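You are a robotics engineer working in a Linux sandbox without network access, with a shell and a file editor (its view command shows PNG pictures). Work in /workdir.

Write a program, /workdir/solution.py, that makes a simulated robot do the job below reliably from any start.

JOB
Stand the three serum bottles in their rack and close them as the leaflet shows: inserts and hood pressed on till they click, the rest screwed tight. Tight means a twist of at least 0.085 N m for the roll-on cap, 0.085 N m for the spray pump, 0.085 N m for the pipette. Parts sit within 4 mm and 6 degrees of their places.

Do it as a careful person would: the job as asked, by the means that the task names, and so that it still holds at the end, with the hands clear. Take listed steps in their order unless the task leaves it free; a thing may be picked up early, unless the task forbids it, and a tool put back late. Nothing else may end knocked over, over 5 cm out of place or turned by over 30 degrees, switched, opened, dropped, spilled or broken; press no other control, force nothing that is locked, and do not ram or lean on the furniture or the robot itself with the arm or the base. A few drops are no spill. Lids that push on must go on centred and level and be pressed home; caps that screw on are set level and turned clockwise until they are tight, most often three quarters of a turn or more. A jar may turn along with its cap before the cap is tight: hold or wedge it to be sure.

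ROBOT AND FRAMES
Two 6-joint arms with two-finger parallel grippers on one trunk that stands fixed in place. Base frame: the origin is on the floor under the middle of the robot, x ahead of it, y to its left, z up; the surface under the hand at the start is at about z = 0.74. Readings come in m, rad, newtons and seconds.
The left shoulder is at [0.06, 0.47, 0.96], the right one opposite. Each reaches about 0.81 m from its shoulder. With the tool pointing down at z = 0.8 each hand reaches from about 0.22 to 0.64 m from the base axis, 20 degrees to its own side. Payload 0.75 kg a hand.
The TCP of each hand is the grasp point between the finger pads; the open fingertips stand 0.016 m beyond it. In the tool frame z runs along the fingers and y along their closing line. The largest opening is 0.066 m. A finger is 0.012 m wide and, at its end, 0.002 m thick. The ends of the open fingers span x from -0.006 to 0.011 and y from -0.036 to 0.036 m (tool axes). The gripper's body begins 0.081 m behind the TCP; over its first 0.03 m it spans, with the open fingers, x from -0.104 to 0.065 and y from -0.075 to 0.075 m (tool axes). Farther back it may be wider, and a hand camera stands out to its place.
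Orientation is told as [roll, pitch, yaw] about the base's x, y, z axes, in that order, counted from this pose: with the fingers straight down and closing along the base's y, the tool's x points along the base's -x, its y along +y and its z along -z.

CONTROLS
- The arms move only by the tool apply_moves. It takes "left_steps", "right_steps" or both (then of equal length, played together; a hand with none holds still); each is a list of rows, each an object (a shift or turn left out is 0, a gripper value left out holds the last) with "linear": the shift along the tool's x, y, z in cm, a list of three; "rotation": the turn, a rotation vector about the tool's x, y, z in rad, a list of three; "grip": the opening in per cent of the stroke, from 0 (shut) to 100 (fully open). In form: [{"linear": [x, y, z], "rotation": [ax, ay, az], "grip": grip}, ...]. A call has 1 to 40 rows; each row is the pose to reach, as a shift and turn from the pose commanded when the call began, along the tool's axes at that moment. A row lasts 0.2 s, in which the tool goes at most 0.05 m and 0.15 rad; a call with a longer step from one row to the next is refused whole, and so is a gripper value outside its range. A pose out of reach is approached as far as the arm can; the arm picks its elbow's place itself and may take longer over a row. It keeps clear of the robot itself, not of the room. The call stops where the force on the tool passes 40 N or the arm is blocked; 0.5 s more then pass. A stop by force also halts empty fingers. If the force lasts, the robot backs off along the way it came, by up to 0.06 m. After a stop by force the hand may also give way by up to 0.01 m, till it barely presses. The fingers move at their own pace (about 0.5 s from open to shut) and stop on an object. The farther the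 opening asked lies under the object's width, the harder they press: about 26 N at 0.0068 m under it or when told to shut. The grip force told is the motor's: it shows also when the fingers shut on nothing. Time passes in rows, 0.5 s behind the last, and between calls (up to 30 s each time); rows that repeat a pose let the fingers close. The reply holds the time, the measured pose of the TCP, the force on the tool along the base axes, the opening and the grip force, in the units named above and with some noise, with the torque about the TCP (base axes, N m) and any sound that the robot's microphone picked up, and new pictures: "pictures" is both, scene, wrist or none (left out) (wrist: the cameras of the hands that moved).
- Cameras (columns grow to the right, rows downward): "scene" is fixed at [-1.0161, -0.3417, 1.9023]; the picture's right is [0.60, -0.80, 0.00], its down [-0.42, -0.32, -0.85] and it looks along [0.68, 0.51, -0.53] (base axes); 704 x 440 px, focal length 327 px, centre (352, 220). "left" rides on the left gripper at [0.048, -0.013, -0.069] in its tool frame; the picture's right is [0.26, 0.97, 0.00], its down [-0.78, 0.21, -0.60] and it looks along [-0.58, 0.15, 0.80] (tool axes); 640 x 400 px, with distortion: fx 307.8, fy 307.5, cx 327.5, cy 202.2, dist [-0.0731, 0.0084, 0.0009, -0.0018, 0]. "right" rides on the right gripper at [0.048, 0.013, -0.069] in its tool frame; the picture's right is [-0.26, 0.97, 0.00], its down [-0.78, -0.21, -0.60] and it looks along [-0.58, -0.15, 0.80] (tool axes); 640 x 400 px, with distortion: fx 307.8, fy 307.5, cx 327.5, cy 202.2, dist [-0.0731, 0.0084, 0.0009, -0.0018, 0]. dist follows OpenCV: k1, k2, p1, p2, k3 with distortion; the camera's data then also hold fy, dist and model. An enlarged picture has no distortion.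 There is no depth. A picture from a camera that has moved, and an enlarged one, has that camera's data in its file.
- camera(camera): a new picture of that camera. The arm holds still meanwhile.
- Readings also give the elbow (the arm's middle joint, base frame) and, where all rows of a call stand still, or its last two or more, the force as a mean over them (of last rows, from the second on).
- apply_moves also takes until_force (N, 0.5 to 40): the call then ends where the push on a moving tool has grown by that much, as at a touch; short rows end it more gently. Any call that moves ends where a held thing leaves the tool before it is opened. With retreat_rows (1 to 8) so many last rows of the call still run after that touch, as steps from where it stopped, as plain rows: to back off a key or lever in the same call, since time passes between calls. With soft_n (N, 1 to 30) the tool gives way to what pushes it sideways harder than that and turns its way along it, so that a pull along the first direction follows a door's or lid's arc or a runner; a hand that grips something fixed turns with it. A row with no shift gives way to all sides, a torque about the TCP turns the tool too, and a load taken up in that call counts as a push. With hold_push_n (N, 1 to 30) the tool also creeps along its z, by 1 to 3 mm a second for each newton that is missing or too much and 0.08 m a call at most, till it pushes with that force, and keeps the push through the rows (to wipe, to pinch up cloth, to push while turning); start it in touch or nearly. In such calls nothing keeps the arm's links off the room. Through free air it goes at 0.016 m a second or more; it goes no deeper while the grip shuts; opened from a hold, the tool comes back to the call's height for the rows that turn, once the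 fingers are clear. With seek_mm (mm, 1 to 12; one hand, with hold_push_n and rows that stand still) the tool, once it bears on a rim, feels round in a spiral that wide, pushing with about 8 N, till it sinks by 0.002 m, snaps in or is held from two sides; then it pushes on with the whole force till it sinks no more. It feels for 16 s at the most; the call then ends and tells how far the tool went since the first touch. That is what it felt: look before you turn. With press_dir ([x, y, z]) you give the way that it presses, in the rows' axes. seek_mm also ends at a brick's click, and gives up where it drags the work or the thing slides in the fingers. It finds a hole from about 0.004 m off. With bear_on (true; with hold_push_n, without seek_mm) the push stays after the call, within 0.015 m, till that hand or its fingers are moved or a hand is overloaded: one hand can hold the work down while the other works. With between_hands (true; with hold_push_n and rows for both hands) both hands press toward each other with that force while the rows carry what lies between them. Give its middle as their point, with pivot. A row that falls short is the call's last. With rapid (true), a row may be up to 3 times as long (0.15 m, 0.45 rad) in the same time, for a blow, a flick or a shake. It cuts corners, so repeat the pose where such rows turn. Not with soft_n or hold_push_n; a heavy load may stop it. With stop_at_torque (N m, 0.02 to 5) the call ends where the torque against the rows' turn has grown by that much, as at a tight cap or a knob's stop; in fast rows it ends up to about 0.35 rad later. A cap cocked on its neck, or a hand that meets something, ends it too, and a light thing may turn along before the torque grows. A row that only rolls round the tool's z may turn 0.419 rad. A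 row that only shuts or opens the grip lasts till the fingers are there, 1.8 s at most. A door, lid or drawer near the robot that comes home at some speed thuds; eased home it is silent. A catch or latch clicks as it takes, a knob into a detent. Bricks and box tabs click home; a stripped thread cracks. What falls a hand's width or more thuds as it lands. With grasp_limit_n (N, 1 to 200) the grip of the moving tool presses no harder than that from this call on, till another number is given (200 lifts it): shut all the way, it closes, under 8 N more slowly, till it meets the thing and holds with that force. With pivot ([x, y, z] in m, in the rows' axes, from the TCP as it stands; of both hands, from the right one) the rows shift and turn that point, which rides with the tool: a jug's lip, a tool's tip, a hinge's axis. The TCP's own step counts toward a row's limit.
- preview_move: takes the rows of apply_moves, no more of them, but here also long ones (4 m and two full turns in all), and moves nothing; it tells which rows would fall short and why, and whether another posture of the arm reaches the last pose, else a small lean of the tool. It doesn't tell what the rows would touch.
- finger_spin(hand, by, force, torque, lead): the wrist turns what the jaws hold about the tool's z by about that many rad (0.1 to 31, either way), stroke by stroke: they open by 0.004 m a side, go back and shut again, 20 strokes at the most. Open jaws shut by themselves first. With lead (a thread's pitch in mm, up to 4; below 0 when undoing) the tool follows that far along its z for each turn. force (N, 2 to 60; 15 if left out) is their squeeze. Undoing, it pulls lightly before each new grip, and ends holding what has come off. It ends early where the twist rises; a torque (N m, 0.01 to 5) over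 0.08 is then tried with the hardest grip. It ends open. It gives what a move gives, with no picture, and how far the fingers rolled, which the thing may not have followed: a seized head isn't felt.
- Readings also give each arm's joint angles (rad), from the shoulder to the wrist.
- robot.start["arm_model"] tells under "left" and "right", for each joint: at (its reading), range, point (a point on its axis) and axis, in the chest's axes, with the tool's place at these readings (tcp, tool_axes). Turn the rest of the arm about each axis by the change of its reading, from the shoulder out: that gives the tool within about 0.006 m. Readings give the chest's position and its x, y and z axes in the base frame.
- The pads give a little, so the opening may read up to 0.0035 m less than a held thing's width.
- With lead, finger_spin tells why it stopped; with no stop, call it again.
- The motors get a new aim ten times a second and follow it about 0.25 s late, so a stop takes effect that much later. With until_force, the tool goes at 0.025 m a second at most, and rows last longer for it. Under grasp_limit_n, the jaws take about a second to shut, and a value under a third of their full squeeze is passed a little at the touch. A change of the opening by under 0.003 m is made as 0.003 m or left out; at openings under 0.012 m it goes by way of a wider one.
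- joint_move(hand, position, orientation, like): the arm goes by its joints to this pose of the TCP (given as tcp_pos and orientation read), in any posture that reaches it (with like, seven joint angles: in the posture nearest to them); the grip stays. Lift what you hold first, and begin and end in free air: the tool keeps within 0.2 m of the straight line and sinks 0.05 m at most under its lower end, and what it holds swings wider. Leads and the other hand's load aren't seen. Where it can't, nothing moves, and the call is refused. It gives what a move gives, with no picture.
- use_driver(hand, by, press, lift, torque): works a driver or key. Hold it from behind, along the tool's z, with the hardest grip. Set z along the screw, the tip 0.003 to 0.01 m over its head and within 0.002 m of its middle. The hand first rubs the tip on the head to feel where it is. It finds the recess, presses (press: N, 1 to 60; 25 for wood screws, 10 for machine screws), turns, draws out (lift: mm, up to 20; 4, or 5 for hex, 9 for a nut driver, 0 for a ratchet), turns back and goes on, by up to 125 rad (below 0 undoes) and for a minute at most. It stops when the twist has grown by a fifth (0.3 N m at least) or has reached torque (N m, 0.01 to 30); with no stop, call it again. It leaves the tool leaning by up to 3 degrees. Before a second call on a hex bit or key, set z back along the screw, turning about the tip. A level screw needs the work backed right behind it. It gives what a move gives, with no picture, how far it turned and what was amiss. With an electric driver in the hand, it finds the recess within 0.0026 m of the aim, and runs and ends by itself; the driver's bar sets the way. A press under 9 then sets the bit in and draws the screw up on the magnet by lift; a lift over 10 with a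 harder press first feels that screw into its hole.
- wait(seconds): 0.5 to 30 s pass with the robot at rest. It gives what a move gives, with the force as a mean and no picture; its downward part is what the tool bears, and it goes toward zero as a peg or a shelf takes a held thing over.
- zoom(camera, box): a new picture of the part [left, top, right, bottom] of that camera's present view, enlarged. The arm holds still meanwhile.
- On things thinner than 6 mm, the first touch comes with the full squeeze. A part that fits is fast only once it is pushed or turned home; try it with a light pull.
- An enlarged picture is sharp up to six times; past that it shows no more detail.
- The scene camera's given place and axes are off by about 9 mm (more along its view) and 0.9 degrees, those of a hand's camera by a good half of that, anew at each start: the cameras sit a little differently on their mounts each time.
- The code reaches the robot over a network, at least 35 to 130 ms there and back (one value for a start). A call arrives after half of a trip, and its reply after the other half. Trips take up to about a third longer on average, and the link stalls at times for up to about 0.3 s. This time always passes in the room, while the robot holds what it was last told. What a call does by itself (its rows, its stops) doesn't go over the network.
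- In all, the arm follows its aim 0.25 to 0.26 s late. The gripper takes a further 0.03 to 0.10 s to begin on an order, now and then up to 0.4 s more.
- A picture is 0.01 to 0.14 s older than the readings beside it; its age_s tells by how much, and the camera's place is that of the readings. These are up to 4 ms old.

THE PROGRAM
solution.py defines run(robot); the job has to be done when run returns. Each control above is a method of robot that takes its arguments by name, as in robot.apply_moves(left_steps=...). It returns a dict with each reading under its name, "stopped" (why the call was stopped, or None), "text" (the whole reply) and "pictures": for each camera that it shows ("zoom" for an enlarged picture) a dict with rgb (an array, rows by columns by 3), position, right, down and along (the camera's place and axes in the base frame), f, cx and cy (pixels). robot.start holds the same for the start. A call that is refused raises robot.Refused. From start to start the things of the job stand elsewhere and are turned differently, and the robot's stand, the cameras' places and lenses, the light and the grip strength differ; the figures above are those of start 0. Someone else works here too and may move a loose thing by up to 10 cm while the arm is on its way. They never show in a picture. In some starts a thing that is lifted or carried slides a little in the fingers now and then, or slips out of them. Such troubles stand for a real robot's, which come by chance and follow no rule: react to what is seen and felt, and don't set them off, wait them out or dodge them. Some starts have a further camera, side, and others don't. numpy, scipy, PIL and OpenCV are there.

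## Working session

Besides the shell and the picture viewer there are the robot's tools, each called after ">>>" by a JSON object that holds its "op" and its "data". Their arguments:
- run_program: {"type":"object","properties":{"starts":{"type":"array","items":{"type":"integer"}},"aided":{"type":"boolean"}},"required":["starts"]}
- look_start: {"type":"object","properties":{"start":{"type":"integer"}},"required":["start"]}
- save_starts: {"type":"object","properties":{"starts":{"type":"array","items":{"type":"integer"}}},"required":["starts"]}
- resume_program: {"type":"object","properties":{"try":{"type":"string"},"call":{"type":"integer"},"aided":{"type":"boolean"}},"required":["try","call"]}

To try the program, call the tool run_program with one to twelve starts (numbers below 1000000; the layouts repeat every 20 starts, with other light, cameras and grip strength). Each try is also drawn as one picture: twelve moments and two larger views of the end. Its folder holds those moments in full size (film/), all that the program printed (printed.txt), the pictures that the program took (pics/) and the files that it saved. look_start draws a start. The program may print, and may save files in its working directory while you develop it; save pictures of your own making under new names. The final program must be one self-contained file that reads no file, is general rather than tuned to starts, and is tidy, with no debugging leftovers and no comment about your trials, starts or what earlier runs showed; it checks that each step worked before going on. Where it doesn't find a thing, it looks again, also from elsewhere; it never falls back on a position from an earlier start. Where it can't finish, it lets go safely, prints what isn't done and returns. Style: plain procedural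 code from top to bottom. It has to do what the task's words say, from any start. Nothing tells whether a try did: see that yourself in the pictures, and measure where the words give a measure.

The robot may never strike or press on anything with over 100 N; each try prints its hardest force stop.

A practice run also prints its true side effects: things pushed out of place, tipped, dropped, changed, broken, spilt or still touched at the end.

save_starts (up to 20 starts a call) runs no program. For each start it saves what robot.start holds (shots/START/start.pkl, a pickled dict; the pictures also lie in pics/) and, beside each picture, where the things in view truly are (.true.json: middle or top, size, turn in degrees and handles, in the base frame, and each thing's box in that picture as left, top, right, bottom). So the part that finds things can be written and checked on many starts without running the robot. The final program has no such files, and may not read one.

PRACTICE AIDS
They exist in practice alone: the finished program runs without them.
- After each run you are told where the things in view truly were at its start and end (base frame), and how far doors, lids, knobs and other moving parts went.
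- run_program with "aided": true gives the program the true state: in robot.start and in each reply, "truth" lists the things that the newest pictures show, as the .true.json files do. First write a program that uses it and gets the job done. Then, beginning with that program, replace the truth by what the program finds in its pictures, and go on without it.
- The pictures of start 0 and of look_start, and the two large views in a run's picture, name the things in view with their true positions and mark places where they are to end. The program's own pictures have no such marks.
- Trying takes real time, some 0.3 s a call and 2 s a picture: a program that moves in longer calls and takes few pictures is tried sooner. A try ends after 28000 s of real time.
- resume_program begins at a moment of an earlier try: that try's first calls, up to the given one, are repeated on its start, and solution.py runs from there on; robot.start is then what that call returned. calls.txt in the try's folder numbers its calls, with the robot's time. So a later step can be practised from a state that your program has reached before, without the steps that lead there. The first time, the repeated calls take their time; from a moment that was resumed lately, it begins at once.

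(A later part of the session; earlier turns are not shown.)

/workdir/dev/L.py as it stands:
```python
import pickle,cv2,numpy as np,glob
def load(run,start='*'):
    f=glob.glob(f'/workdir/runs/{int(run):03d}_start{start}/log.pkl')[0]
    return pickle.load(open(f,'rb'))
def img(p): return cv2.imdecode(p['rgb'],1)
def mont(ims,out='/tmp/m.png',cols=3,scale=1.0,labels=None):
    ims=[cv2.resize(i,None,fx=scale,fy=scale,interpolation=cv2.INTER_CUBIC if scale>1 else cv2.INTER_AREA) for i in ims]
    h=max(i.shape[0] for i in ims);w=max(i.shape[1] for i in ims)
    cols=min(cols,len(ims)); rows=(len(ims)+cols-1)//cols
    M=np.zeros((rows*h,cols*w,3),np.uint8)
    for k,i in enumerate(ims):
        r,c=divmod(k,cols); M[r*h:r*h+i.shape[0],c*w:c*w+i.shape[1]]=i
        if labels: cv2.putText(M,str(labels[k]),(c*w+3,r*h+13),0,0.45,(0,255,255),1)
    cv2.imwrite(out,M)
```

```bash
cd /workdir; cat src/a_core.py src/c_motion.py
```

```text
"""Stands three serum bottles in their rack and closes them as the leaflet shows.

The arms are first calibrated on the rack. Every thing is then found and
measured by fitting its model to the hand cameras' pictures, and every step is
checked by eye or by feel before the next one begins.
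"""
from itertools import product

import cv2
import numpy as np
from scipy import ndimage
from scipy.optimize import least_squares
from scipy.spatial.transform import Rotation

MM = 0.001
UP = np.array([0.0, 0.0, 1.0])
HANDS = ('right', 'left')
SIDE = {'right': 1, 'left': -1}
TOOL_DOWN = np.diag([-1.0, 1.0, -1.0])
UPPER_ARM = np.array([0.06, 0.0, 0.3])
FOREARM = 0.3
WRIST_TO_TCP = 0.1997
STROKE = 0.066
JOINT_LOW = np.array([-3.0, -1.75, 0.3, -2.9, -1.75, -3.03])
JOINT_HIGH = np.array([3.0, 1.21, 2.9, 2.9, 2.12, 3.03])
STIFFNESS = np.array([43.0, 265.0, 227.0, 10.4, 37.0, 10.4])   # N m per rad

LINK = {}    # the robot, its latest readings and what it has heard
ARM = {}     # per hand: command, friction and calibration
WORLD = {}   # the table's height and the map of what stands on it
THINGS = {}  # name -> pose (4 x 4) of the things that lie or stand somewhere


class Trouble(Exception):
    """A step has not gone as it should."""


# ---------------------------------------------------------------- geometry

def unit(v):
    return v / np.maximum(np.linalg.norm(v, axis=-1, keepdims=True), 1e-12)


def rot(vector):
    return cv2.Rodrigues(np.asarray(vector, float))[0]


def rotvec(matrix):
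    return Rotation.from_matrix(matrix).as_rotvec()


def rot_y(a):
    c, s = np.cos(a), np.sin(a)
    return np.array([[c, 0, s], [0, 1, 0], [-s, 0, c]])


def rot_z(a):
    c, s = np.cos(a), np.sin(a)
    return np.array([[c, -s, 0], [s, c, 0], [0, 0, 1]])


def frame(turn=np.eye(3), place=(0, 0, 0)):
    pose = np.eye(4)
    pose[:3, :3], pose[:3, 3] = turn, place
    return pose


def inverse(pose):
    return frame(pose[:3, :3].T, -pose[:3, :3].T @ pose[:3, 3])


def carry(pose, points):
    return np.asarray(points) @ pose[:3, :3].T + pose[:3, 3]


def shifted(pose, shift):
    return frame(pose[:3, :3], pose[:3, 3] + shift)


def nudged(pose, step):
    """The pose after a shift and a turn about its own origin, both in the outer axes."""
    return frame(rot(step[3:]) @ pose[:3, :3], pose[:3, 3] + step[:3])


def gap(goal, pose):
    """The step that takes pose to goal."""
    return np.r_[goal[:3, 3] - pose[:3, 3], rotvec(goal[:3, :3] @ pose[:3, :3].T)]


def angle(a, b):
    return np.arctan2(np.linalg.norm(np.cross(a, b)), np.dot(a, b))


def heading(vector):
    return np.arctan2(vector[1], vector[0])


# -------------------------------------------------------------- kinematics

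def chain(hand, q):
    """The elbow, the wrist and the tool's pose at these joint angles."""
    waist = rot_z(q[0])
    fore = waist @ rot_y(q[1] + q[2])
    turn = fore @ rot_z(q[3]) @ rot_y(q[4]) @ rot_z(q[5])
    elbow = ARM[hand]['shoulder'] + waist @ rot_y(q[1]) @ UPPER_ARM
    wrist = elbow + fore[:, 2] * FOREARM
    return elbow, wrist, frame(turn, wrist + turn[:, 2] * WRIST_TO_TCP)


def forward(hand, q):
    return chain(hand, q)[2]


def jacobian(hand, q):
    elbow, wrist, tool = chain(hand, q)
    side = rot_z(q[0])[:, 1]
    fore = rot_z(q[0]) @ rot_y(q[1] + q[2]) @ rot_z(q[3])
    axes = np.array([UP, side, side, fore[:, 2], fore[:, 1], tool[:3, 2]])
    points = np.array([ARM[hand]['shoulder']] * 2 + [elbow] + [wrist] * 3)
    return np.vstack([np.cross(axes, tool[:3, 3] - points).T, axes.T])


def postures(hand, pose):
    """Both wrist postures that give this tool pose, whatever the joints' ranges."""
    w = pose[:3, 3] - pose[:3, 2] * WRIST_TO_TCP - ARM[hand]['shoulder']
    upper, offset = np.linalg.norm(UPPER_ARM), np.arctan2(UPPER_ARM[0], UPPER_ARM[2])
    cosine = (w @ w - upper ** 2 - FOREARM ** 2) / (2 * upper * FOREARM)
    if abs(cosine) > 1:
        return []
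    bend = np.arccos(cosine)
    lean = (np.arctan2(np.hypot(w[0], w[1]), w[2]) - offset
            - np.arctan2(FOREARM * np.sin(bend), upper + FOREARM * np.cos(bend)))
    m = (rot_z(heading(w)) @ rot_y(lean + bend + offset)).T @ pose[:3, :3]
    return [np.array([heading(w), lean, bend + offset, np.arctan2(s * m[1, 2], s * m[0, 2]),
                      s * np.arccos(np.clip(m[2, 2], -1, 1)), np.arctan2(s * m[2, 1], -s * m[2, 0])])
            for s in (1, -1)]


def in_range(q):
    return bool(np.all(q > JOINT_LOW) and np.all(q < JOINT_HIGH))


def solve(hand, pose, like):
    """The joint readings, nearest to like, at which the tool truly has this pose."""
    options = [q - ARM[hand]['offset'] for q in postures(hand, pose)]
    return min(options, key=lambda q: np.abs(q - like).sum()) if options else None


def true_tool(hand, q=None):
    return forward(hand, (ARM[hand]['q'] if q is None else q) + ARM[hand]['offset'])


def true_camera(hand, q=None):
    return true_tool(hand, q) @ ARM[hand]['mount']


def drawn_mount(hand):
    """The hand camera's pose in the tool frame, as the robot's data sheet gives it."""
    s = SIDE[hand]
    u, _, v = np.linalg.svd([[-0.256 * s, -0.7758, -0.5767], [0.9667, -0.2054 * s, -0.1527 * s],
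                             [0.0, -0.5966, 0.8025]])
    return frame(u @ v, (0.048, 0.0128 * s, -0.0695))


# ---------------------------------------------------------------- the robot

def take_readings(reply):
    LINK['reply'] = reply
    for hand in HANDS:
        arm, s = ARM[hand], SIDE[hand]
        q = np.array(reply[hand + '_joint angles'])[[0, 1, 3, 4, 5, 6]] * [s, 1, 1, s, 1, s]
        turn = Rotation.from_euler('xyz', reply[hand + '_orientation']).as_matrix() @ TOOL_DOWN
        weights = np.array([1, 1, 1, 0.2, 0.2, 0.2]) / 0.0001
        jac = jacobian(hand, q) * weights[:, None]
        miss = gap(frame(turn, reply[hand + '_tcp_pos']), forward(hand, q)) * weights
        arm['q'] = q + np.linalg.solve(jac.T @ jac + np.eye(6) / 0.001 ** 2, jac.T @ miss)
        arm['width'] = reply[hand + '_grip_width']
        arm['force'] = np.array(reply.get(hand + '_mean force', reply[hand + '_ft_force']))  # debug


def call(name, **arguments):
    try:
        reply = getattr(LINK['robot'], name)(**arguments)
    except LINK['robot'].Refused as refusal:
        raise Trouble('the robot refused %s: %s' % (name, refusal))
    if 'right_tcp_pos' in reply:
        take_readings(reply)
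    LINK['heard'] += ' ' + str(reply.get('heard') or '')
    return reply


def connect(robot):
    for store in (LINK, ARM, WORLD, THINGS):
        store.clear()
    LINK.update(robot=robot, heard='')
    WORLD.update(table=0.74, ends=(-0.6, 0.6), placed=[], screwed=set(), last_seen={}, failed=[],
                 chance=np.random.default_rng(1), heights=np.full(MAP_SIZE[::-1], 0.24, np.float32),
                 empty=np.zeros((len(MAP_LEVELS), *MAP_SIZE[::-1]), np.uint8))
    for hand in HANDS:
        shoulder = np.add(robot.start['chest position'], robot.start['arm_model'][hand]['point'][1])
        ARM[hand] = dict(shoulder=shoulder, offset=np.zeros(6), mount=drawn_mount(hand), command=None,
                         sag=np.array([0, -12, -8, 0, 0, 0]) * 0.001,
                         drag=np.array([3, 13, 7, 2.5, 2.5, 3]) * 0.001,
                         doubt=np.tile(np.diag([0.006, 0.002]) ** 2, (6, 1, 1)),
                         finger_margin=0.1, held=None)
    take_readings(robot.start)


def anchor(hand):
    """Makes the arm's command known again, by ordering the pose that it stands in."""
    arm, s = ARM[hand], SIDE[hand]
    q = arm['q'] + arm['sag']
    pose = forward(hand, q)
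    like = np.insert(q * [s, 1, 1, s, 1, s], 2, 0)
    call('joint_move', hand=hand, position=pose[:3, 3].tolist(), like=like.tolist(),
         orientation=Rotation.from_matrix(pose[:3, :3] @ TOOL_DOWN).as_euler('xyz').tolist())
    arm['command'] = q


def play(hand, commands, opening=None, **options):
    """Sends joint commands as rows, and returns the last reply."""
    arm, short = ARM[hand], []
    for a, b in zip([arm['command']] + commands, commands):
        step = gap(forward(hand, b), forward(hand, a))
        count = 1 + int(max(np.linalg.norm(step[:3]) / 0.042, np.linalg.norm(step[3:]) / 0.135))
        short += [a + (b - a) * k / count for k in range(1, count + 1)]
    for first in range(0, len(short), 40):
        batch = short[first:first + 40]
        back = inverse(forward(hand, arm['command']))
        steps = [back @ forward(hand, q) for q in batch]
        rows = [{'linear': (s[:3, 3] * 100).tolist(), 'rotation': rotvec(s[:3, :3]).tolist()} for s in steps]
        if opening is not None:
            rows[0]['grip'] = float(np.clip(opening / STROKE * 100, 0, 100))
        reply = call('apply_moves', **{hand + '_steps': rows}, **options)
        arm['command'] = arm['q'].copy() if reply['stopped'] else batch[-1]
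        if arm['held'] and arm['width'] < arm['held_width'] - 5 * MM:
            name, arm['held'] = arm['held'], None
            WORLD['last_seen'][name] = true_tool(hand)[:2, 3]
            raise Trouble('the %s has slipped out of the fingers' % name)
        if reply['stopped']:
            note('stopped', reply['stopped'])
            break
        if 'out of reach' in reply['text']:
            anchor(hand)
            raise Trouble('the %s arm could not go where it was sent' % hand)
    return reply


def learn_friction(hand, goal, way, moved):
    """Updates how far each joint sags and trails, from where it has come to rest."""
    arm = ARM[hand]
    for j in range(6):
        doubt = arm['doubt'][j]
        doubt[0, 0] += (0.02 * np.abs(moved[1:5]).max()) ** 2 + 0.0007 ** 2
        if abs(way[j]) > 0.9:
            h = np.array([1, way[j]])
            gain = doubt @ h / (h @ doubt @ h + 0.003 ** 2)
            miss = np.clip(goal[j] - arm['q'][j], -0.02, 0.02)
            arm['sag'][j] = np.clip(arm['sag'][j] + gain[0] * miss, -0.045, 0.03)
            arm['drag'][j] = np.clip(arm['drag'][j] + gain[1] * miss, 0.001, 0.025)
            arm['doubt'][j] = doubt - np.outer(gain, h @ doubt)


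def follow(hand, path, push=None, aside=0, **options):
    """Moves along joint readings, leading each joint by its sag and its friction.

    With push the tool is in touch, and the joints are led further to bear down with that force.
    aside is a further force, as a vector.
    """
    arm = ARM[hand]
    begin, way, commands = arm['q'], np.zeros(6), []
    lead = arm['sag'] + (aside - UP * (push or 0)) @ jacobian(hand, begin)[:3] / STIFFNESS
    for before, q in zip([begin] + list(path), path):
        way = np.clip(way + (q - before) / 0.0015, -1, 1)
        commands.append(q + lead + arm['drag'] * way)
    reply = play(hand, commands + [commands[-1], path[-1] + lead], **options)
    if push is None and not reply['stopped']:
        learn_friction(hand, path[-1], way, path[-1] - begin)
    return reply


def joint_path(hand, start, goal, pace=1.0):
    """A straight way in the joints that begins and ends gently."""
    count = 1
    while True:
        shares = (1 - np.cos(np.linspace(0, np.pi, count + 1))) / 2
        path = [start + (goal - start) * u for u in shares]
        poses = [forward(hand, q) for q in path]
        steps = np.array([gap(b, a) for a, b in zip(poses, poses[1:])])
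        excess = max(np.linalg.norm(steps[:, :3], axis=1).max() / 0.03,
                     np.linalg.norm(steps[:, 3:], axis=1).max() / 0.11) / pace
        if excess <= 1:
            return path[1:]
        count = max(count + 1, int(count * excess))


def line_path(hand, start, goal, step=0.008):
    """A straight way of the tool from these joint readings to a true pose, or None."""
    pose = true_tool(hand, start)
    whole = gap(goal, pose)
    count = int(max(np.linalg.norm(whole[:3]) / step, np.linalg.norm(whole[3:]) / 0.06)) + 1
    path = [start]
    for k in range(1, count + 1):
        q = solve(hand, nudged(pose, whole * k / count), path[-1])
        if q is None or np.abs(q - path[-1]).max() > 0.3:
            return None
        path.append(q)
    return path[1:]


def set_fingers(hand, opening, **options):
    return play(hand, [ARM[hand]['command']] * 3, opening, **options)


# -------------------------------------------------------- what is in the way

MAP_CORNER, MAP_STEP, MAP_SIZE = np.array([0.0, -0.9]), 0.003, (330, 600)
MAP_LEVELS = np.arange(0.004, 0.3, 0.008)
MAP_CELLS = np.dstack(np.meshgrid(np.arange(MAP_SIZE[0]), np.arange(MAP_SIZE[1]))) * MAP_STEP + MAP_CORNER


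def disc(radius):
    size = 2 * int(round(radius / MAP_STEP)) + 1
    return cv2.getStructuringElement(cv2.MORPH_ELLIPSE, (size, size))


def carve(picture):
    """Marks as empty all the space through which this picture shows bare table."""
    labels = colours(picture)
    light = cv2.GaussianBlur(tints(picture)[..., 2], (0, 0), 1.0)
    slope = np.hypot(*np.gradient(light))
    table = (labels == TABLE) & (slope < 0.012 + 2.5 * np.median(slope[labels == TABLE][::7]))
    speck = cv2.getStructuringElement(cv2.MORPH_ELLIPSE, (9, 9))
    table = cv2.morphologyEx(table.astype(np.uint8), cv2.MORPH_OPEN, speck)
    _, patches, sizes, _ = cv2.connectedComponentsWithStats(table)
    table = cv2.erode(table * (sizes[patches, cv2.CC_STAT_AREA] > 1500), np.ones((3, 3), np.uint8))
    for empty, level in zip(WORLD['empty'], MAP_LEVELS):
        empty |= from_above(picture, table, np.r_[MAP_CORNER, WORLD['table'] + level], MAP_STEP, MAP_SIZE, 0)


def carved_heights():
    """How high things may stand at each cell; what hides the table's far side is taken to lean back."""
    empty = WORLD['empty']
    clear = np.minimum.reduce([empty[k:len(empty) - 3 + k] for k in range(4)]) > 0
    heights = np.where(clear.any(axis=0), MAP_LEVELS[clear.argmax(axis=0)], MAP_LEVELS[-1])
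    heights[heights == MAP_LEVELS[0]] = 0
    heights = cv2.morphologyEx(heights, cv2.MORPH_OPEN, np.ones((3, 3), np.uint8))
    bare = cv2.morphologyEx(empty[0], cv2.MORPH_OPEN, disc(0.006))
    _, patches, sizes, _ = cv2.connectedComponentsWithStats(bare)
    bare = (bare > 0) & (sizes[patches, cv2.CC_STAT_AREA] > 1000)
    largest = (patches == 1 + sizes[1:, cv2.CC_STAT_AREA].argmax()).astype(np.uint8)
    table = cv2.fillConvexPoly(largest, cv2.convexHull(cv2.findNonZero(largest)), 1)
    WORLD['top'] = cv2.erode(table, disc(0.003))
    columns = np.arange(MAP_SIZE[0])
    begun = np.maximum.accumulate(cv2.erode(table, disc(0.015)), axis=1) > 0
    last_bare = np.maximum.accumulate(np.where(bare | ~begun, columns, 0), axis=1)
    leaning = np.where(begun, np.maximum(0.065, 0.015 + 1.7 * MAP_STEP * (columns - last_bare)), 0)
    beside = cv2.dilate(table.max(axis=1, keepdims=True), np.ones((41, 1), np.uint8)) == 0
    at_robot = MAP_CELLS[..., 0] < 0.169
    return np.where(beside | at_robot, MAP_LEVELS[-1], np.minimum(heights, leaning)).astype(np.float32)


def solid_points(shape, spacing=2.5 * MM):
    """Points all over a thing's surface, in its own frame."""
    mesh = shape['mesh']
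    mesh = np.concatenate([mesh[:1] * [0, 0, 1], mesh, mesh[-1:] * [0, 0, 1]])
    rings = np.array([a + (b - a) * u for a, b in zip(mesh, mesh[1:])
                      for u in np.linspace(0, 1, 2 + int(np.linalg.norm(b - a, axis=1).max() / spacing))])
    sides = np.roll(rings, 1, axis=1) - rings
    shares = np.linspace(0, 1, 2 + int(np.linalg.norm(sides, axis=2).max() / spacing))
    points = (rings + sides * shares[:, None, None, None]).reshape(-1, 3)
    return points[np.unique(np.round(points / spacing), axis=0, return_index=True)[1]]


SOLIDS = {name: solid_points(shape) for name, shape in SHAPES.items()}


def cells_of(points):
    index = np.clip((points[..., :2] - MAP_CORNER) / MAP_STEP + 0.5, 0, np.array(MAP_SIZE) - 1).astype(int)
    return index[..., 1], index[..., 0]


def heights_of(names):
    heights = np.zeros(MAP_SIZE[::-1], np.float32)
    for name in names:
        points = carry(THINGS[name], SOLIDS[name])
        np.maximum.at(heights, cells_of(points), points[:, 2] - WORLD['table'])
    return cv2.morphologyEx(heights, cv2.MORPH_CLOSE, np.ones((3, 3), np.uint8))


def obstacles(leave_out=(), margin=0.003):
    """Height maps, grown by the margin for the fingers and by more for the gripper's body."""
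    heights = np.maximum(WORLD['heights'], heights_of(name for name in THINGS if name not in leave_out))
    heights = np.where(heights > 0, heights + margin, 0).astype(np.float32)
    return cv2.dilate(heights, disc(margin)), cv2.dilate(heights, disc(margin + 0.006)) + 0.002


def body_points():
    """Points on the gripper's rail, its cameras and the wrist, in the tool frame."""
    outlines = [(75, [(-17, -76), (17, -76), (17, -98), (-17, -98)]),
                (24, [(17, -84), (44, -80), (56, -69), (67, -80), (54, -92), (17, -132), (-76, -138), (-106, -121),
                      (-101, -95), (-60, -108), (-37, -86)]),
                (40, [(-40, -132), (40, -132), (40, -225), (-40, -225)])]
    points = []
    for half, outline in outlines:
        for a, b in zip(np.array(outline), np.roll(outline, 1, axis=0)):
            points += [(x, y, z) for x, z in np.linspace(a, b, 1 + int(np.linalg.norm(b - a) / 15), endpoint=False)
                       for y in np.linspace(-half, half, 2 + half // 8)]
    return np.array(points) * MM


BODY = body_points()


def finger_points(width):
    points = []
    for z in np.r_[16:-20:-4, -20:-82:-7] * MM:
        low, high, thick = (np.interp(z, FINGER[:, 0], FINGER[:, k]) for k in (1, 2, 3))
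        points += [(x, side * (width / 2 + y), z) for side in (-1, 1)
                   for x in np.linspace(low, high, 5) for y in (0, thick / 2, thick)]
    return np.array(points)


def headroom(poses, maps, fingers, body=BODY):
    """How far the gripper stays above the maps at each tool pose; below zero it touches."""
    poses = np.asarray(poses)
    rooms = []
    for heights, points in zip(maps, (fingers, body)):
        placed = points @ poses[:, :3, :3].transpose(0, 2, 1) + poses[:, None, :3, 3]
        rooms.append((placed[..., 2] - WORLD['table'] - heights[cells_of(placed)]).min(axis=1))
    return np.minimum(*rooms)


def hand_points(hand):
    """The fingers and what they hold, in the tool frame."""
    arm = ARM[hand]
    points = finger_points(arm['width'])
    return np.vstack([points, carry(arm['grip'], SOLIDS[arm['held']][::3])]) if arm['held'] else points


# ------------------------------------------------------------ getting about

CRUISE = 0.08   # the height at which the hand crosses the table, in case a thing has been moved


def comfortable(hand, q, spare=0.0):
    """Whether the joints are in range, the elbow and the wrist well bent, and the trunk well clear."""
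    if q is None or not in_range(q) or q[2] < 0.5 + spare or not 0.28 + spare / 2 < q[4] < JOINT_HIGH[4] - spare / 2:
        return False
    wrist = chain(hand, q)[1]
    return wrist[0] > 0.15 and np.hypot(*wrist[:2]) > 0.24 + 0.2 * spare


def overhang(tool):
    """How far the wrist, or the gripper as it turns, comes out over an end of the table, where a wall may stand."""
    ys, radii = carry(tool, [(0, 0, -0.1), (0, 0, -WRIST_TO_TCP)])[:, 1], np.array([0.11, 0.06])
    return max(0, *(WORLD['ends'][0] + radii - ys), *(ys + radii - WORLD['ends'][1]))


def reach(hand, pose, spare=0.0):
    """The joint readings for this true tool pose, with the wrist bent down, or None."""
    options = postures(hand, pose)
    q = options[0] - ARM[hand]['offset'] if options else None
    return q if comfortable(hand, q, spare) else None


def raised(hand, q, height):
    """Joint readings that bring the tool up by this much: drawn in as far as need be, else by the shoulder alone."""
    pose = true_tool(hand, q)
    inward = unit((ARM[hand]['shoulder'] - chain(hand, q)[1]) * [1, 1, 0])
    for draw in (0, 0.02, 0.05, 0.1):
        higher = reach(hand, shifted(pose, UP * height + inward * draw))
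        if higher is not None:
            return higher
    higher = q - [0, height / np.linalg.norm((pose[:3, 3] - ARM[hand]['shoulder'])[:2]), 0, 0, 0, 0]
    return higher if in_range(higher) else None


def travel(hand, goal, margin=0.012, pace=1.0):
    """Takes the arm to these joint readings by the lowest way that is clear."""
    if goal is None:
        raise Trouble('the %s arm cannot reach there' % hand)
    points, wide, tight = hand_points(hand), obstacles(margin=margin), obstacles(margin=0)
    depth = -headroom([true_tool(hand)], wide, points)[0]
    above = raised(hand, ARM[hand]['q'], depth)
    if headroom([true_tool(hand)], tight, points)[0] < -0.02 and above is not None:
        follow(hand, joint_path(hand, ARM[hand]['q'], above))
    start = ARM[hand]['q']
    rises = sorted(((a, b) for a in (0, 0.03, 0.07, 0.12, 0.2) for b in (0, 0.03, 0.07, 0.12, 0.2)), key=sum)
    best = (np.inf, None)
    for first, last in rises:
        stops = [start] + [raised(hand, q, rise) for q, rise in ((start, first), (goal, last)) if rise] + [goal]
        if any(q is None for q in stops):
            continue
        poses = np.array([true_tool(hand, a + (b - a) * u) for a, b in zip(stops, stops[1:])
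                          for u in np.linspace(0, 1, 4 + int(np.abs(b - a).max() / 0.025))])
        moves = [np.linalg.norm(poses[:, :3, 3] - end[:3, 3], axis=1)
                 + 0.1 * np.linalg.norm(poses[:, :3, :3] - end[:3, :3], axis=(1, 2)) for end in poses[[0, -1]]]
        away = np.minimum(*moves)
        room = headroom(poses, tight, points)
        wanted = np.minimum(min(room[0], room[-1]) + 0.3 * away - 0.002, margin)
        lack = max((wanted - room).max(), -headroom(poses, wide, points)[away > 0.05].min(initial=1))
        between = np.minimum(*(np.linalg.norm(poses[:, :2, 3] - end[:2, 3], axis=1) for end in poses[[0, -1]])) > 0.04
        if (poses[between, 2, :3] @ points.T + poses[between, 2, 3:]).min(initial=9) < WORLD['table'] + CRUISE:
            lack = max(lack, 0.001)
        best = min(best, (lack, stops), key=lambda option: option[0])
        if lack <= 0:
            break
    if best[0] > 0.006:
        raise Trouble('there is no clear way for the %s arm' % hand)
    path = [q for a, b in zip(best[1], best[1][1:]) for q in joint_path(hand, a, b, pace)]
    reply = follow(hand, path)
    if reply['stopped']:
        raise Trouble('the %s arm was stopped on its way: %s' % (hand, reply['stopped']))


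def parked(hand):
    return postures(hand, frame(TOOL_DOWN, ARM[hand]['shoulder'] + [0.27, 0.04 * SIDE[hand], 0.13]))[0]


def take_turn(hand):
    """Parks the other arm, so that this one has the table to itself."""
    other = HANDS[1 - HANDS.index(hand)]
    if np.abs(ARM[other]['q'] - parked(other)).max() > 0.1:
        travel(other, parked(other))


def look(hand):
    reply = play(hand, [ARM[hand]['command']], pictures='wrist')
    return develop(hand, reply['pictures'][hand])


def viewpoints(hand, target, distances, margin, lean=0.7, count=500):
    """Clear joint readings from which the hand's camera sees the target above its fingers."""
    chance, mount = WORLD['chance'], ARM[hand]['mount']
    outward = heading(target - ARM[hand]['shoulder'])
    found = []
    for _ in range(count):
        way = chance.uniform(0, 2 * np.pi)
        tilt = lean * np.sqrt(chance.uniform()) * np.array([np.cos(way), np.sin(way), 0])
        turn = rot(tilt) @ rot_z(outward + chance.uniform(-2.4, 2.4)) @ TOOL_DOWN
        ray = unit(np.array([0.06 * -SIDE[hand], -0.3, 1]))
        place = target - turn @ carry(mount, ray * chance.uniform(*distances))
        q = None if overhang(frame(turn, place)) else reach(hand, frame(turn, place), 0.1)
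        if q is not None and abs(q[3]) < 1.3 and (turn @ mount[:3, :3] @ ray)[2] < -np.cos(lean + 0.1):
            found.append(q)
    if not found:
        return []
    rooms = headroom([true_tool(hand, q) for q in found], obstacles(margin=margin), hand_points(hand))
    return [q for q, room in zip(found, rooms) if room > margin]


def most_varied(hand, options, count, features):
    """So many of these joint readings, as unlike as can be, in a short order to visit them."""
    if not options:
        return []
    features = np.array([features(q) for q in options])
    chosen = [int(np.argmin([np.abs(q - ARM[hand]['q']).sum() for q in options]))]
    while len(chosen) < min(count, len(options)):
        chosen.append(int(np.linalg.norm(features[:, None] - features[chosen], axis=2).min(axis=1).argmax()))
    left, tour = [options[k] for k in chosen], [ARM[hand]['q']]
    while left:
        tour.append(left.pop(int(np.argmin([np.abs(q - tour[-1]).sum() for q in left]))))
    return tour[1:]


def pictures_of(hand, target, distances, count, margin=0.015, lean=0.7):
    """Pictures of a place from several sides."""
    options = viewpoints(hand, target, distances, margin, lean)
    pictures = []
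    for q in most_varied(hand, options, count, lambda q: unit(true_camera(hand, q)[:3, 3] - target)):
        travel(hand, q)
        pictures.append(look(hand))
    return pictures


def enlarge(picture, place, radius):
    """An enlarged picture of a place that this picture, the hand's latest, shows."""
    point = carry(inverse(camera_of(picture)), place)
    size = np.array(picture['image'].shape[1::-1])
    half = np.clip(radius * picture['lens'][0, 0] / point[2] / size[1], 1 / 10, 1 / 2) * size
    middle = np.clip(project(picture, point), half, size - half)
    reply = call('zoom', camera=picture['hand'], box=[int(v) for v in (*(middle - half), *(middle + half))])
    return develop(picture['hand'], reply['pictures']['zoom'])
```

```bash
cd /workdir; cat src/f_handle.py; cat dev/k4.py
```

```text
# ------------------------------------------------------------ fine movement

def slide(hand, goal, step=0.008, **options):
    """Moves the tool in a straight line to a true pose."""
    path = line_path(hand, ARM[hand]['q'], goal, step)
    if path is None:
        raise Trouble('the %s arm cannot reach there in a straight line' % hand)
    stopped = follow(hand, path, **options)['stopped']
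    if stopped:
        raise Trouble('the %s arm was stopped: %s' % (hand, stopped))


def settle(hand, goal, point=(0, 0, 0), within=0.6 * MM, tries=10):
    """Edges the tool to a true pose, until this point of it is as near as asked."""
    for attempt in range(tries):
        tool = true_tool(hand)
        miss = np.linalg.norm((carry(goal, point) - carry(tool, point)) * [1, 1, 0.4])
        if max(miss, 0.04 * np.linalg.norm(gap(goal, tool)[3:])) < within * (1 + attempt / tries):
            return
        slide(hand, goal)


def lower(hand, goal, most):
    """Lets the tool straight down to a true pose, or till it bears with this force; gives the height left."""
    push = 0
    while True:
        left = true_tool(hand)[2, 3] - goal[2, 3]
        if left < 0.7 * MM or push > most:
            return left
        slide(hand, shifted(goal, UP * max(left - 0.004, -MM)), push=push)
        push = push + 1.5 if true_tool(hand)[2, 3] - goal[2, 3] > left - 0.7 * MM else max(push - 1.5, 0)


def relax(hand):
    """Stops pushing."""
    follow(hand, [ARM[hand]['q']], push=0)


# ------------------------------------------------------------ taking hold

# How each thing is held (mm): the height of the grasp on its axis, how far the fingertips reach past
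# that point, and the thing's width there.
HOLDS = {'lemon': (49, 14, 32), 'rose': (49, 14, 32), 'turmeric': (49, 14, 32), 'roller': (13.5, 6, 17.3),
         'wiper': (11, 3.2, 17.7), 'cap': (21, 11, 25), 'pump': (56, 8, 25.1), 'hood': (17, 11, 23.2),
         'pipette': (57.5, 8, 24.9), 'neck': (65, 5, 18.6)}
FINGERTIP = (0.003, 0, 0.016)
FINGER_ROOM = 0.006
PAD_DEPTH = 0.007
APPROACH = 0.045


def grasp(name, tilt, roll=None, lower=0):
    """The tool's pose in a thing's frame, tilted from its axis with the camera's side toward its top.

    With roll the grasp is shallow enough to take the thing lying, with the hand rolled so far about it.
    lower moves the grasp toward the thing's foot.
    """
    height, past, width = np.array(HOLDS[name]) * MM
    past = min(past, PAD_DEPTH / max(abs(np.sin(tilt)), 0.1))
    if roll is not None:
        spare = width / 2 - 1.6 * MM - (width / 2 + FINGER_ROOM + FINGER[-1, 3]) * np.sin(roll)
        past = min(past, (spare / np.cos(roll) - 5.4 * MM * abs(np.cos(tilt))) / abs(np.sin(tilt)))
    turn = rot_y(tilt) @ TOOL_DOWN
    return frame(turn, UP * (height - lower) - turn @ [3 * MM, 0, 0.016 - past]) if past > 2.2 * MM else None


def grasps(name, pose, steepest=180):
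    """The grasps that suit a thing which rests in this pose, each with a mark against an unusual one."""
    if is_lying(pose):
        tilts = (45, 50, 55, 60, 65, 72, 80, 90, 100, 107, 114, 121, 128, 135)
        kinds = [(0, 0), (0, 0.018), (0, 0.036)] if name in BOTTLES else [(0, 0), (0.15, 0), (0.3, 0)]
    elif pose[2, 2] > 0:
        tilts, kinds = (0, 9, 17, 24, 31, 38, 45, 52, 58, 65), [(None, 0)]
    else:
        tilts, kinds = (122, 129, 136, 143), [(0, 0.009)]
    end_on = range(9, 39) if name in BOTTLES else ()   # at these tilts the shoulder hides the foot from the camera
    found = [(2 * (roll or 0) + 30 * lower + 0.25 * (abs(tilt) == steepest) + 0.3 * (tilt in end_on),
              grasp(name, np.radians(tilt), roll, lower))
             for roll, lower in kinds for tilt in sorted({s * t for t in tilts for s in (1, -1) if t <= steepest})]
    return [(mark, hold) for mark, hold in found if hold is not None]


def opening_for(name):
    return HOLDS[name][2] * MM + 2 * FINGER_ROOM


def backed_off(pose, distance):
    return shifted(pose, -pose[:3, 2] * distance)


def strain(hand, q):
    """How awkward a posture is."""
    tool = true_tool(hand, q)
    return (angle(tool[:3, 2], -UP) + 0.3 * abs(q[3]) + 0.15 * abs(q[5])
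            + 2 * max(0.9 - q[2], 0) + 2 * max(0.55 - q[4], 0) + 25 * overhang(tool))


def best_stance(hand, name, pose, hold, maps, lift):
    """The best way to hold a thing at this pose, so that the hand can leave backward and upward.

    Gives its strain and the thing's pose, spun about its axis to suit; or infinity and None.
    """
    spins = np.arange(0, 2 * np.pi, np.pi / 2 if name in BOTTLES else np.pi / 12)
    level = 0
    if is_lying(pose):
        roll = heading(-pose[2])
        pose = pose @ frame(rot_z(np.round(roll / (np.pi / 2)) * np.pi / 2 if name in BOTTLES else roll))
        level = max(resting(name, pose[:3, :3], 0, 0)[2, 3] - pose[2, 3], 0)
        spins = np.add.outer((0, np.pi), (0,) if name in BOTTLES else (0, 0.15, -0.15, 0.3, -0.3)).ravel()
    fingers, found = finger_points(opening_for(name)), []
    sight = np.linspace(ARM[hand]['mount'][:3, 3], [(0.022, y, -0.012) for y in (-0.008, 0.008)], 10).reshape(-1, 3)
    for spin in spins:
        spun = pose @ frame(rot_z(spin))
        q = reach(hand, spun @ hold, 0.06) if (spun @ hold)[2, 2] < -0.35 else None
        if q is not None:
            found.append((strain(hand, q) + abs((spun @ hold)[2, 1]), spun))
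    best = (np.inf, None)
    for cost, spun in sorted(found, key=lambda option: option[0]):
        tool = shifted(spun @ hold, UP * level)
        ways = [tool, backed_off(tool, 0.02), backed_off(tool, APPROACH), shifted(tool, UP * lift)]
        if cost < best[0] and all(reach(hand, way, 0.03) is not None for way in ways[2:]):
            rooms = [headroom(ways, heights, fingers).min() for heights in maps]
            cost += 0.4 * (rooms[1] < 0) + 2 * (headroom([tool], maps[0], sight, sight)[0] < -0.006)
            if rooms[0] > 0 and cost < best[0]:
                best = (cost, spun)
    return best


def maps_without(*names):
    """The obstacles but for these things, with the least margin and with a generous one."""
    return obstacles(names, 0.003), obstacles(names, 0.009)


def held_in(pictures):
    """The shape and the pose of what the hand held as it took each of these pictures."""
    return [(SHAPES[arm['held']], true_tool(picture['hand'], picture['q']) @ arm['grip'])
            for picture in pictures for arm in [ARM[picture['hand']]] if arm['held']]


def squared(name, grip):
    """The grip as flat pads leave it: the thing midway between them, and parallel to them."""
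    centre, axis = UP * HOLDS[name][0] * MM, unit(grip[:3, 2] * [1, 0, 1])
    turn = np.c_[np.cross([0, 1, 0], axis), [0, 1, 0], axis]
    return frame(turn, carry(grip, centre) * [1, 0, 1] - turn @ centre)


def measure_held(hand, picture):
    """Measures how the held thing sits in the fingers, where it may have slid or tipped."""
    arm, back = ARM[hand], inverse(true_tool(hand))
    name = arm['held']
    shape, centre = SHAPES[name], UP * HOLDS[name][0] * MM
    radius = (shape['height'] - shape['glass']) / 2 + 0.01
    near = enlarge(picture, middle_of(name, true_tool(hand) @ arm['grip']), radius)
    screens = [(other, back @ place) for other, place in others()]
    down = -back[:3, 2] * [1, 0, 1]
    slides = [down * along * MM for along in (7, 14, 21, -7)] + [np.cross(down, [0, s * MM, 0]) for s in (7, -7)]
    trials = [(near, (), 0, 0, 0.92)] + [(near, (4, 2), 0, tip, 0.92) for tip in (0, 0.2, -0.2)] + [
        (picture, (7, 4, 2), slid, tip, 0.77) for tip in (0, 0.25, -0.25, 0.5, -0.5) for slid in [0] + slides]
    best = (None, 0.42)
    for view, bold, slid, tip, enough in trials:
        if best[1] > enough:
            break
        grip = shifted(squared(name, arm['grip']), slid) @ frame(rot_y(tip), centre - rot_y(tip) @ centre)
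        for seen, rounds in ((view, bold), (near, ())):
            grip, share = fit_pose([(seen, arm['mount'])], lambda eye: shape_edges(shape, eye), grip,
                                   [0.004, 0.0004, 0.004, 0.008, 0.12, 0.008], centre,
                                   bold=rounds, close=(1.4, 0.8, 0.5, 0.35), slack=0, screens=screens)
        change = gap(grip @ frame(place=centre), arm['grip'] @ frame(place=centre))
        merit = share - 4 * np.linalg.norm(change[:3]) - 0.35 * np.linalg.norm(change[3:])
        if merit > best[1] + 0.02:
            best = (grip, merit)
    note('held', name, arm['width'] * 1000, best[1], best[0] is not None and gap(best[0] @ frame(place=centre), arm['grip'] @ frame(place=centre))[[0, 1, 2, 4]] * 1000)
    if best[0] is None:
        raise Trouble('the %s cannot be made out in the fingers' % name)
    arm['grip'] = best[0]


def lift_for(name, pose):
    """How far a thing in this pose has to rise to be free."""
    if not over_home(name, middle_of(name, pose)):
        return 0.03
    return max(home(name)[2, 3] + ENTRIES[name][0] * MM + HOVER - pose[2, 3], 0.01)


def pick(hand, name, hold):
    """Takes a resting thing with this grasp, and lifts it."""
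    arm, shape = ARM[hand], SHAPES[name]
    take_turn(hand)
    _, pose = best_stance(hand, name, THINGS[name], hold, maps_without(name), 0.03)
    if pose is None:
        raise Trouble('the %s cannot be reached' % name)
    set_fingers(hand, opening_for(name))
    travel(hand, reach(hand, backed_off(pose @ hold, APPROACH)))
    for distance in (0.024, 0.004):
        picture = look(hand)
        pose, share = fit_pose([(picture, camera_of(picture))], lambda eye: shape_edges(shape, eye), pose,
                               resting_spread(name, pose) / 2, shape['middle'], bold=(3,), screens=others(name))
        note('approach', name, share, pose)
        if share < 0.45:
            raise Trouble('the %s is no longer where it was' % name)
        slide(hand, backed_off(pose @ hold, distance))
    settle(hand, pose @ hold, within=0.9 * MM)
    set_fingers(hand, 0, grasp_limit_n=200)
    narrower = 9 * MM if pose[2, 2] < -0.7 else 4 * MM   # a thing on its head is taken by its foot
    if not -narrower < arm['width'] - HOLDS[name][2] * MM < 2 * MM:
        set_fingers(hand, opening_for(name))
        raise Trouble('the fingers missed the %s' % name)
    forget(name)
    arm.update(held=name, held_width=arm['width'], grip=squared(name, inverse(true_tool(hand)) @ pose),
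               hold=hold, upright=name in BOTTLES or pose[2, 2] > 0.7 and name not in ('pump', 'pipette'))
    slide(hand, shifted(pose @ hold, UP * lift_for(name, pose)))
    measure_held(hand, look(hand))


def let_go(hand):
    """Opens the fingers and draws them back."""
    arm = ARM[hand]
    name, arm['held'] = arm['held'], None
    tool = true_tool(hand)
    relax(hand)
    set_fingers(hand, opening_for(name))
    slide(hand, backed_off(tool, APPROACH))
from S import *
import sys
run,st,a,b=map(int,sys.argv[1:5])
L=load(run,st)
for i in range(a,b+1):
    n,stack,kw,r,s=L[i]
    h='left' if 'left_steps' in kw or kw.get('hand')=='left' else 'right'
    if h+'_tcp_pos' not in r: continue
    rows=kw.get(h+'_steps',[])
    print(i,stack[-28:],h[0],len(rows),(np.array(r[h+'_tcp_pos'])*1000).round().astype(int).tolist(),'q',np.round(r[h+'_joint angles'],2)[[0,1,3,4,5,6]].tolist(),'F',r[h+'_ft_force'],r.get('heard') or '',extra(r)[:int(sys.argv[5]) if len(sys.argv)>5 else 200])
```

```bash
cd /workdir/dev; python3 k4.py 45 157 352 360 120; python3 k4.py 45 157 374 378 120; python3 k4.py 45 157 394 398 120; ls ../runs/045_start157 ../runs/045_start157/film; cat S.py
```

```text
353 fetch/relay/pick/set_fingers r 3 [303, -449, 826] q [0.55, 0.03, 2.63, -1.01, 0.71, 2.94] F [-0.3, -0.3, -1.7]  
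354 tch/relay/pick/travel/follow r 26 [356, -514, 806] q [-0.35, 0.35, 2.1, 0.37, 1.01, 0.48] F [-3.8, 16.8, 7.2]  
355 o_step/fetch/relay/pick/look r 1 [356, -514, 806] q [-0.35, 0.35, 2.1, 0.37, 1.01, 0.49] F [-3.8, 17.0, 6.8]  
356 etch/relay/pick/slide/follow r 6 [352, -515, 786] q [-0.35, 0.4, 2.12, 0.37, 0.95, 0.48] F [5.4, 9.2, 16.8]  
357 o_step/fetch/relay/pick/look r 1 [352, -515, 786] q [-0.35, 0.4, 2.12, 0.37, 0.94, 0.48] F [4.8, 10.4, 17.1]  
358 etch/relay/pick/slide/follow r 6 [352, -514, 786] q [-0.35, 0.39, 2.13, 0.38, 0.94, 0.46] F [-2.4, 1.4, 5.1]  stops so far: 1, the hardest at 56 N stopped in row 3 (right hand): the force on the tool passed its limit at 56 N (the 
359 free_hands/relax/follow r 3 [352, -515, 786] q [-0.35, 0.4, 2.13, 0.38, 0.94, 0.46] F [-2.9, 7.3, 12.2]  stops so far: 1, the hardest at 56 N
360 free_hands/set_fingers r 3 [352, -514, 786] q [-0.35, 0.4, 2.13, 0.38, 0.94, 0.47] F [-1.5, 6.7, 13.1]  stops so far: 1, the hardest at 56 N
374 o_step/fetch/relay/pick/look r 1 [356, -516, 806] q [-0.35, 0.35, 2.11, 0.36, 1.0, 0.47] F [-3.0, 16.0, 6.4]  stops so far: 1, the hardest at 56 N
375 etch/relay/pick/slide/follow r 6 [352, -516, 785] q [-0.35, 0.4, 2.13, 0.37, 0.94, 0.46] F [-2.3, 15.5, 19.6]  stops so far: 1, the hardest at 56 N
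376 o_step/fetch/relay/pick/look r 1 [352, -516, 785] q [-0.35, 0.4, 2.13, 0.37, 0.94, 0.46] F [-1.6, 14.6, 19.4]  stops so far: 1, the hardest at 56 N
377 etch/relay/pick/slide/follow r 6 [352, -515, 786] q [-0.35, 0.39, 2.13, 0.38, 0.94, 0.46] F [-2.2, 0.3, 7.3]  stops so far: 2, the hardest at 62 N stopped in row 3 (right hand): the force on the tool passed its limit at 62 N (the 
378 free_hands/relax/follow r 3 [352, -515, 786] q [-0.35, 0.4, 2.13, 0.37, 0.94, 0.47] F [-0.1, 4.5, 9.9]  stops so far: 2, the hardest at 62 N
394 o_step/fetch/relay/pick/look r 1 [360, -520, 803] q [-0.36, 0.36, 2.1, 0.36, 0.99, 0.4] F [4.9, 10.9, 1.8]  stops so far: 2, the hardest at 62 N
395 etch/relay/pick/slide/follow r 6 [352, -517, 786] q [-0.36, 0.39, 2.13, 0.37, 0.94, 0.44] F [4.0, 12.2, 14.0]  stops so far: 2, the hardest at 62 N
396 o_step/fetch/relay/pick/look r 1 [352, -517, 786] q [-0.36, 0.39, 2.13, 0.37, 0.94, 0.44] F [4.1, 11.2, 13.8]  stops so far: 2, the hardest at 62 N
397 etch/relay/pick/slide/follow r 6 [352, -516, 786] q [-0.35, 0.39, 2.13, 0.37, 0.93, 0.44] F [-3.4, 3.0, 14.8]  stops so far: 3, the hardest at 62 N stopped in row 4 (right hand): the force on the tool passed its limit at 58 N (the 
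398 free_hands/relax/follow r 3 [352, -516, 786] q [-0.36, 0.39, 2.13, 0.37, 0.93, 0.44] F [4.4, 3.9, 9.4]  stops so far: 3, the hardest at 62 N
../runs/045_start157:
calls.txt
film
film.png
log.pkl
notes.txt
pics
printed.txt
solution.py
st_cap_1386.pkl
st_cap_1445.pkl
st_cap_1567.pkl
st_cap_1626.pkl
st_cap_1781.pkl
st_lemon_400.pkl
st_lemon_431.pkl
st_lemon_549.pkl
st_pipette_1922.pkl
st_pipette_1986.pkl
st_pipette_2114.pkl
st_pipette_2225.pkl
st_pipette_2342.pkl
st_roller_829.pkl
st_roller_858.pkl
st_roller_933.pkl
st_rose_135.pkl
st_rose_164.pkl
st_rose_324.pkl
st_rose_361.pkl
st_rose_380.pkl
st_turmeric_647.pkl
st_turmeric_676.pkl
st_turmeric_753.pkl
st_wiper_1225.pkl
st_wiper_1256.pkl

../runs/045_start157/film:
00_0s.png
01_116s.png
02_261s.png
03_671s.png
04_1143s.png
05_1729s.png
06_2378s.png
07_3251s.png
08_4006s.png
09_4922s.png
10_5754s.png
11_6997s.png
import glob,pickle
for _f in sorted(glob.glob('/workdir/src/[a-y]_*.py')): exec(compile(open(_f).read(),_f,'exec'))
exec(open('/workdir/dev/logger.py').read())
from L import load,img,mont
np.set_printoptions(precision=2,suppress=True,linewidth=200)
NAMES={'bottle rack':'rack','lemon serum bottle':'lemon','rose serum bottle':'rose','turmeric serum bottle':'turmeric','roller ball':'roller','roll-on cap':'cap','spray pump':'pump','pump hood':'hood','neck wiper':'wiper','pipette':'pipette'}
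def rundir(run,start='*'): return glob.glob(f'/workdir/runs/{int(run):03d}_start{start}')[0]
def offline(L):
    class R: pass
    r=R(); r.start=dict(L[0][3])
    if 'arm_model' not in r.start: r.start.update({k:v for k,v in load(6,6)[0][3].items() if k in('arm_model',)})
    connect(r)
def state_at(L,i):
    st=L[i][4]; ARM.update({h:dict(a) for h,a in st['arm'].items()}); THINGS.clear(); THINGS.update(st['things']); WORLD['table']=st['table']
def pic_of(L,i,h=None):
    j=i
    while 'right_tcp_pos' not in L[j][3]: j-=1
    take_readings(L[j][3]); ps=L[i][3]['pictures']
    h=h or L[i][2].get('camera') or list(ps)[0]
    p=dict(ps.get('zoom') or ps[h]); p['rgb']=img(p)[:,:,::-1]
    P=develop(h,p); P['i']=i; return P
def bgr(P): return np.ascontiguousarray((P['image'][:,:,::-1]//16).astype(np.uint8))
def dots(o,px,col=(0,0,255),r=5):
    for p in px:
        if abs(p).max()<5000: cv2.circle(o,tuple((p*8).round().astype(int).tolist()),r,col,-1,cv2.LINE_AA,3)
PAL=np.array([(0,120,0),(230,230,230),(0,0,0),(0,230,255),(200,120,255),(20,70,140),(255,80,0),(128,128,0),(80,80,80)],np.uint8)
def showmap(h):
    v=cv2.applyColorMap(np.clip(h/0.15*255,0,255).astype(np.uint8),cv2.COLORMAP_JET); v[h==0]=0
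    return np.ascontiguousarray(v[80:420,60:270].transpose(1,0,2)[::-1,::-1])
def crop(P,cam,pose,name,half=None,size=260,draw=True):
    sh=SHAPES[name]; C=inverse(cam)@pose; c=carry(C,[0,0,sh['height']/2]); px=project(P,c)
    half=(half or max(0.022,sh['height']*0.7))*P['lens'][0,0]/c[2]; k=size/2/half
    o=cv2.warpAffine(bgr(P),np.array([[k,0,size/2-k*px[0]],[0,k,size/2-k*px[1]]]),(size,size),flags=cv2.INTER_CUBIC)
    if draw: dots(o,(project(P,carry(C,shape_edges(sh,inverse(C)[:3,3])[0]))-px)*k+size/2,r=6)
    return o
def scat(series,w=300,h=230,title='',line=False):
    o=np.full((h,w,3),255,np.uint8); xs=np.concatenate([np.ravel(s[0]) for s in series]); ys=np.concatenate([np.ravel(s[1]) for s in series])
    x0,x1,y0,y1=xs.min(),xs.max()+1e-9,ys.min(),ys.max()+1e-9
    f=lambda x,y:(int(8+(x-x0)/(x1-x0)*(w-16)),int(h-16-(y-y0)/(y1-y0)*(h-36)))
    cv2.line(o,f(0,y0),f(0,y1),(200,200,200)); cv2.line(o,f(x0,0),f(x1,0),(200,200,200))
    for s,c in zip(series,[(200,0,0),(0,0,220),(0,150,0),(0,140,220),(160,0,160),(0,0,0)]*9):
        p=[f(x,y) for x,y in zip(s[0],s[1])]
        for a in p: cv2.circle(o,a,2,c,-1)
        if line: cv2.polylines(o,[np.array(p)],False,c)
    cv2.putText(o,'%s x[%.3g,%.3g] y[%.3g,%.3g]'%(title,x0,x1,y0,y1),(3,12),0,0.38,(0,0,0),1); cv2.rectangle(o,(0,0),(w-1,h-1),(0,0,0))
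    return o
exec(open('/workdir/dev/xp.py').read())
def restore(run,st,name='st'):
    L=load(run,st); offline(L); load_state(rundir(run,st)+'/'+name+'.pkl'); return L
def all_pics(L,upto=None,frm=1):
    return [pic_of(L,i) for i in range(frm,upto or len(L)) if L[i][0]=='apply_moves' and L[i][3]['pictures']]
def truths(L,upto=None):
    T={}
    for l in L[:upto]:
        for t in l[3].get('truth') or []:
            if t['name'] in NAMES: T[NAMES[t['name']]]=t
    return T
```

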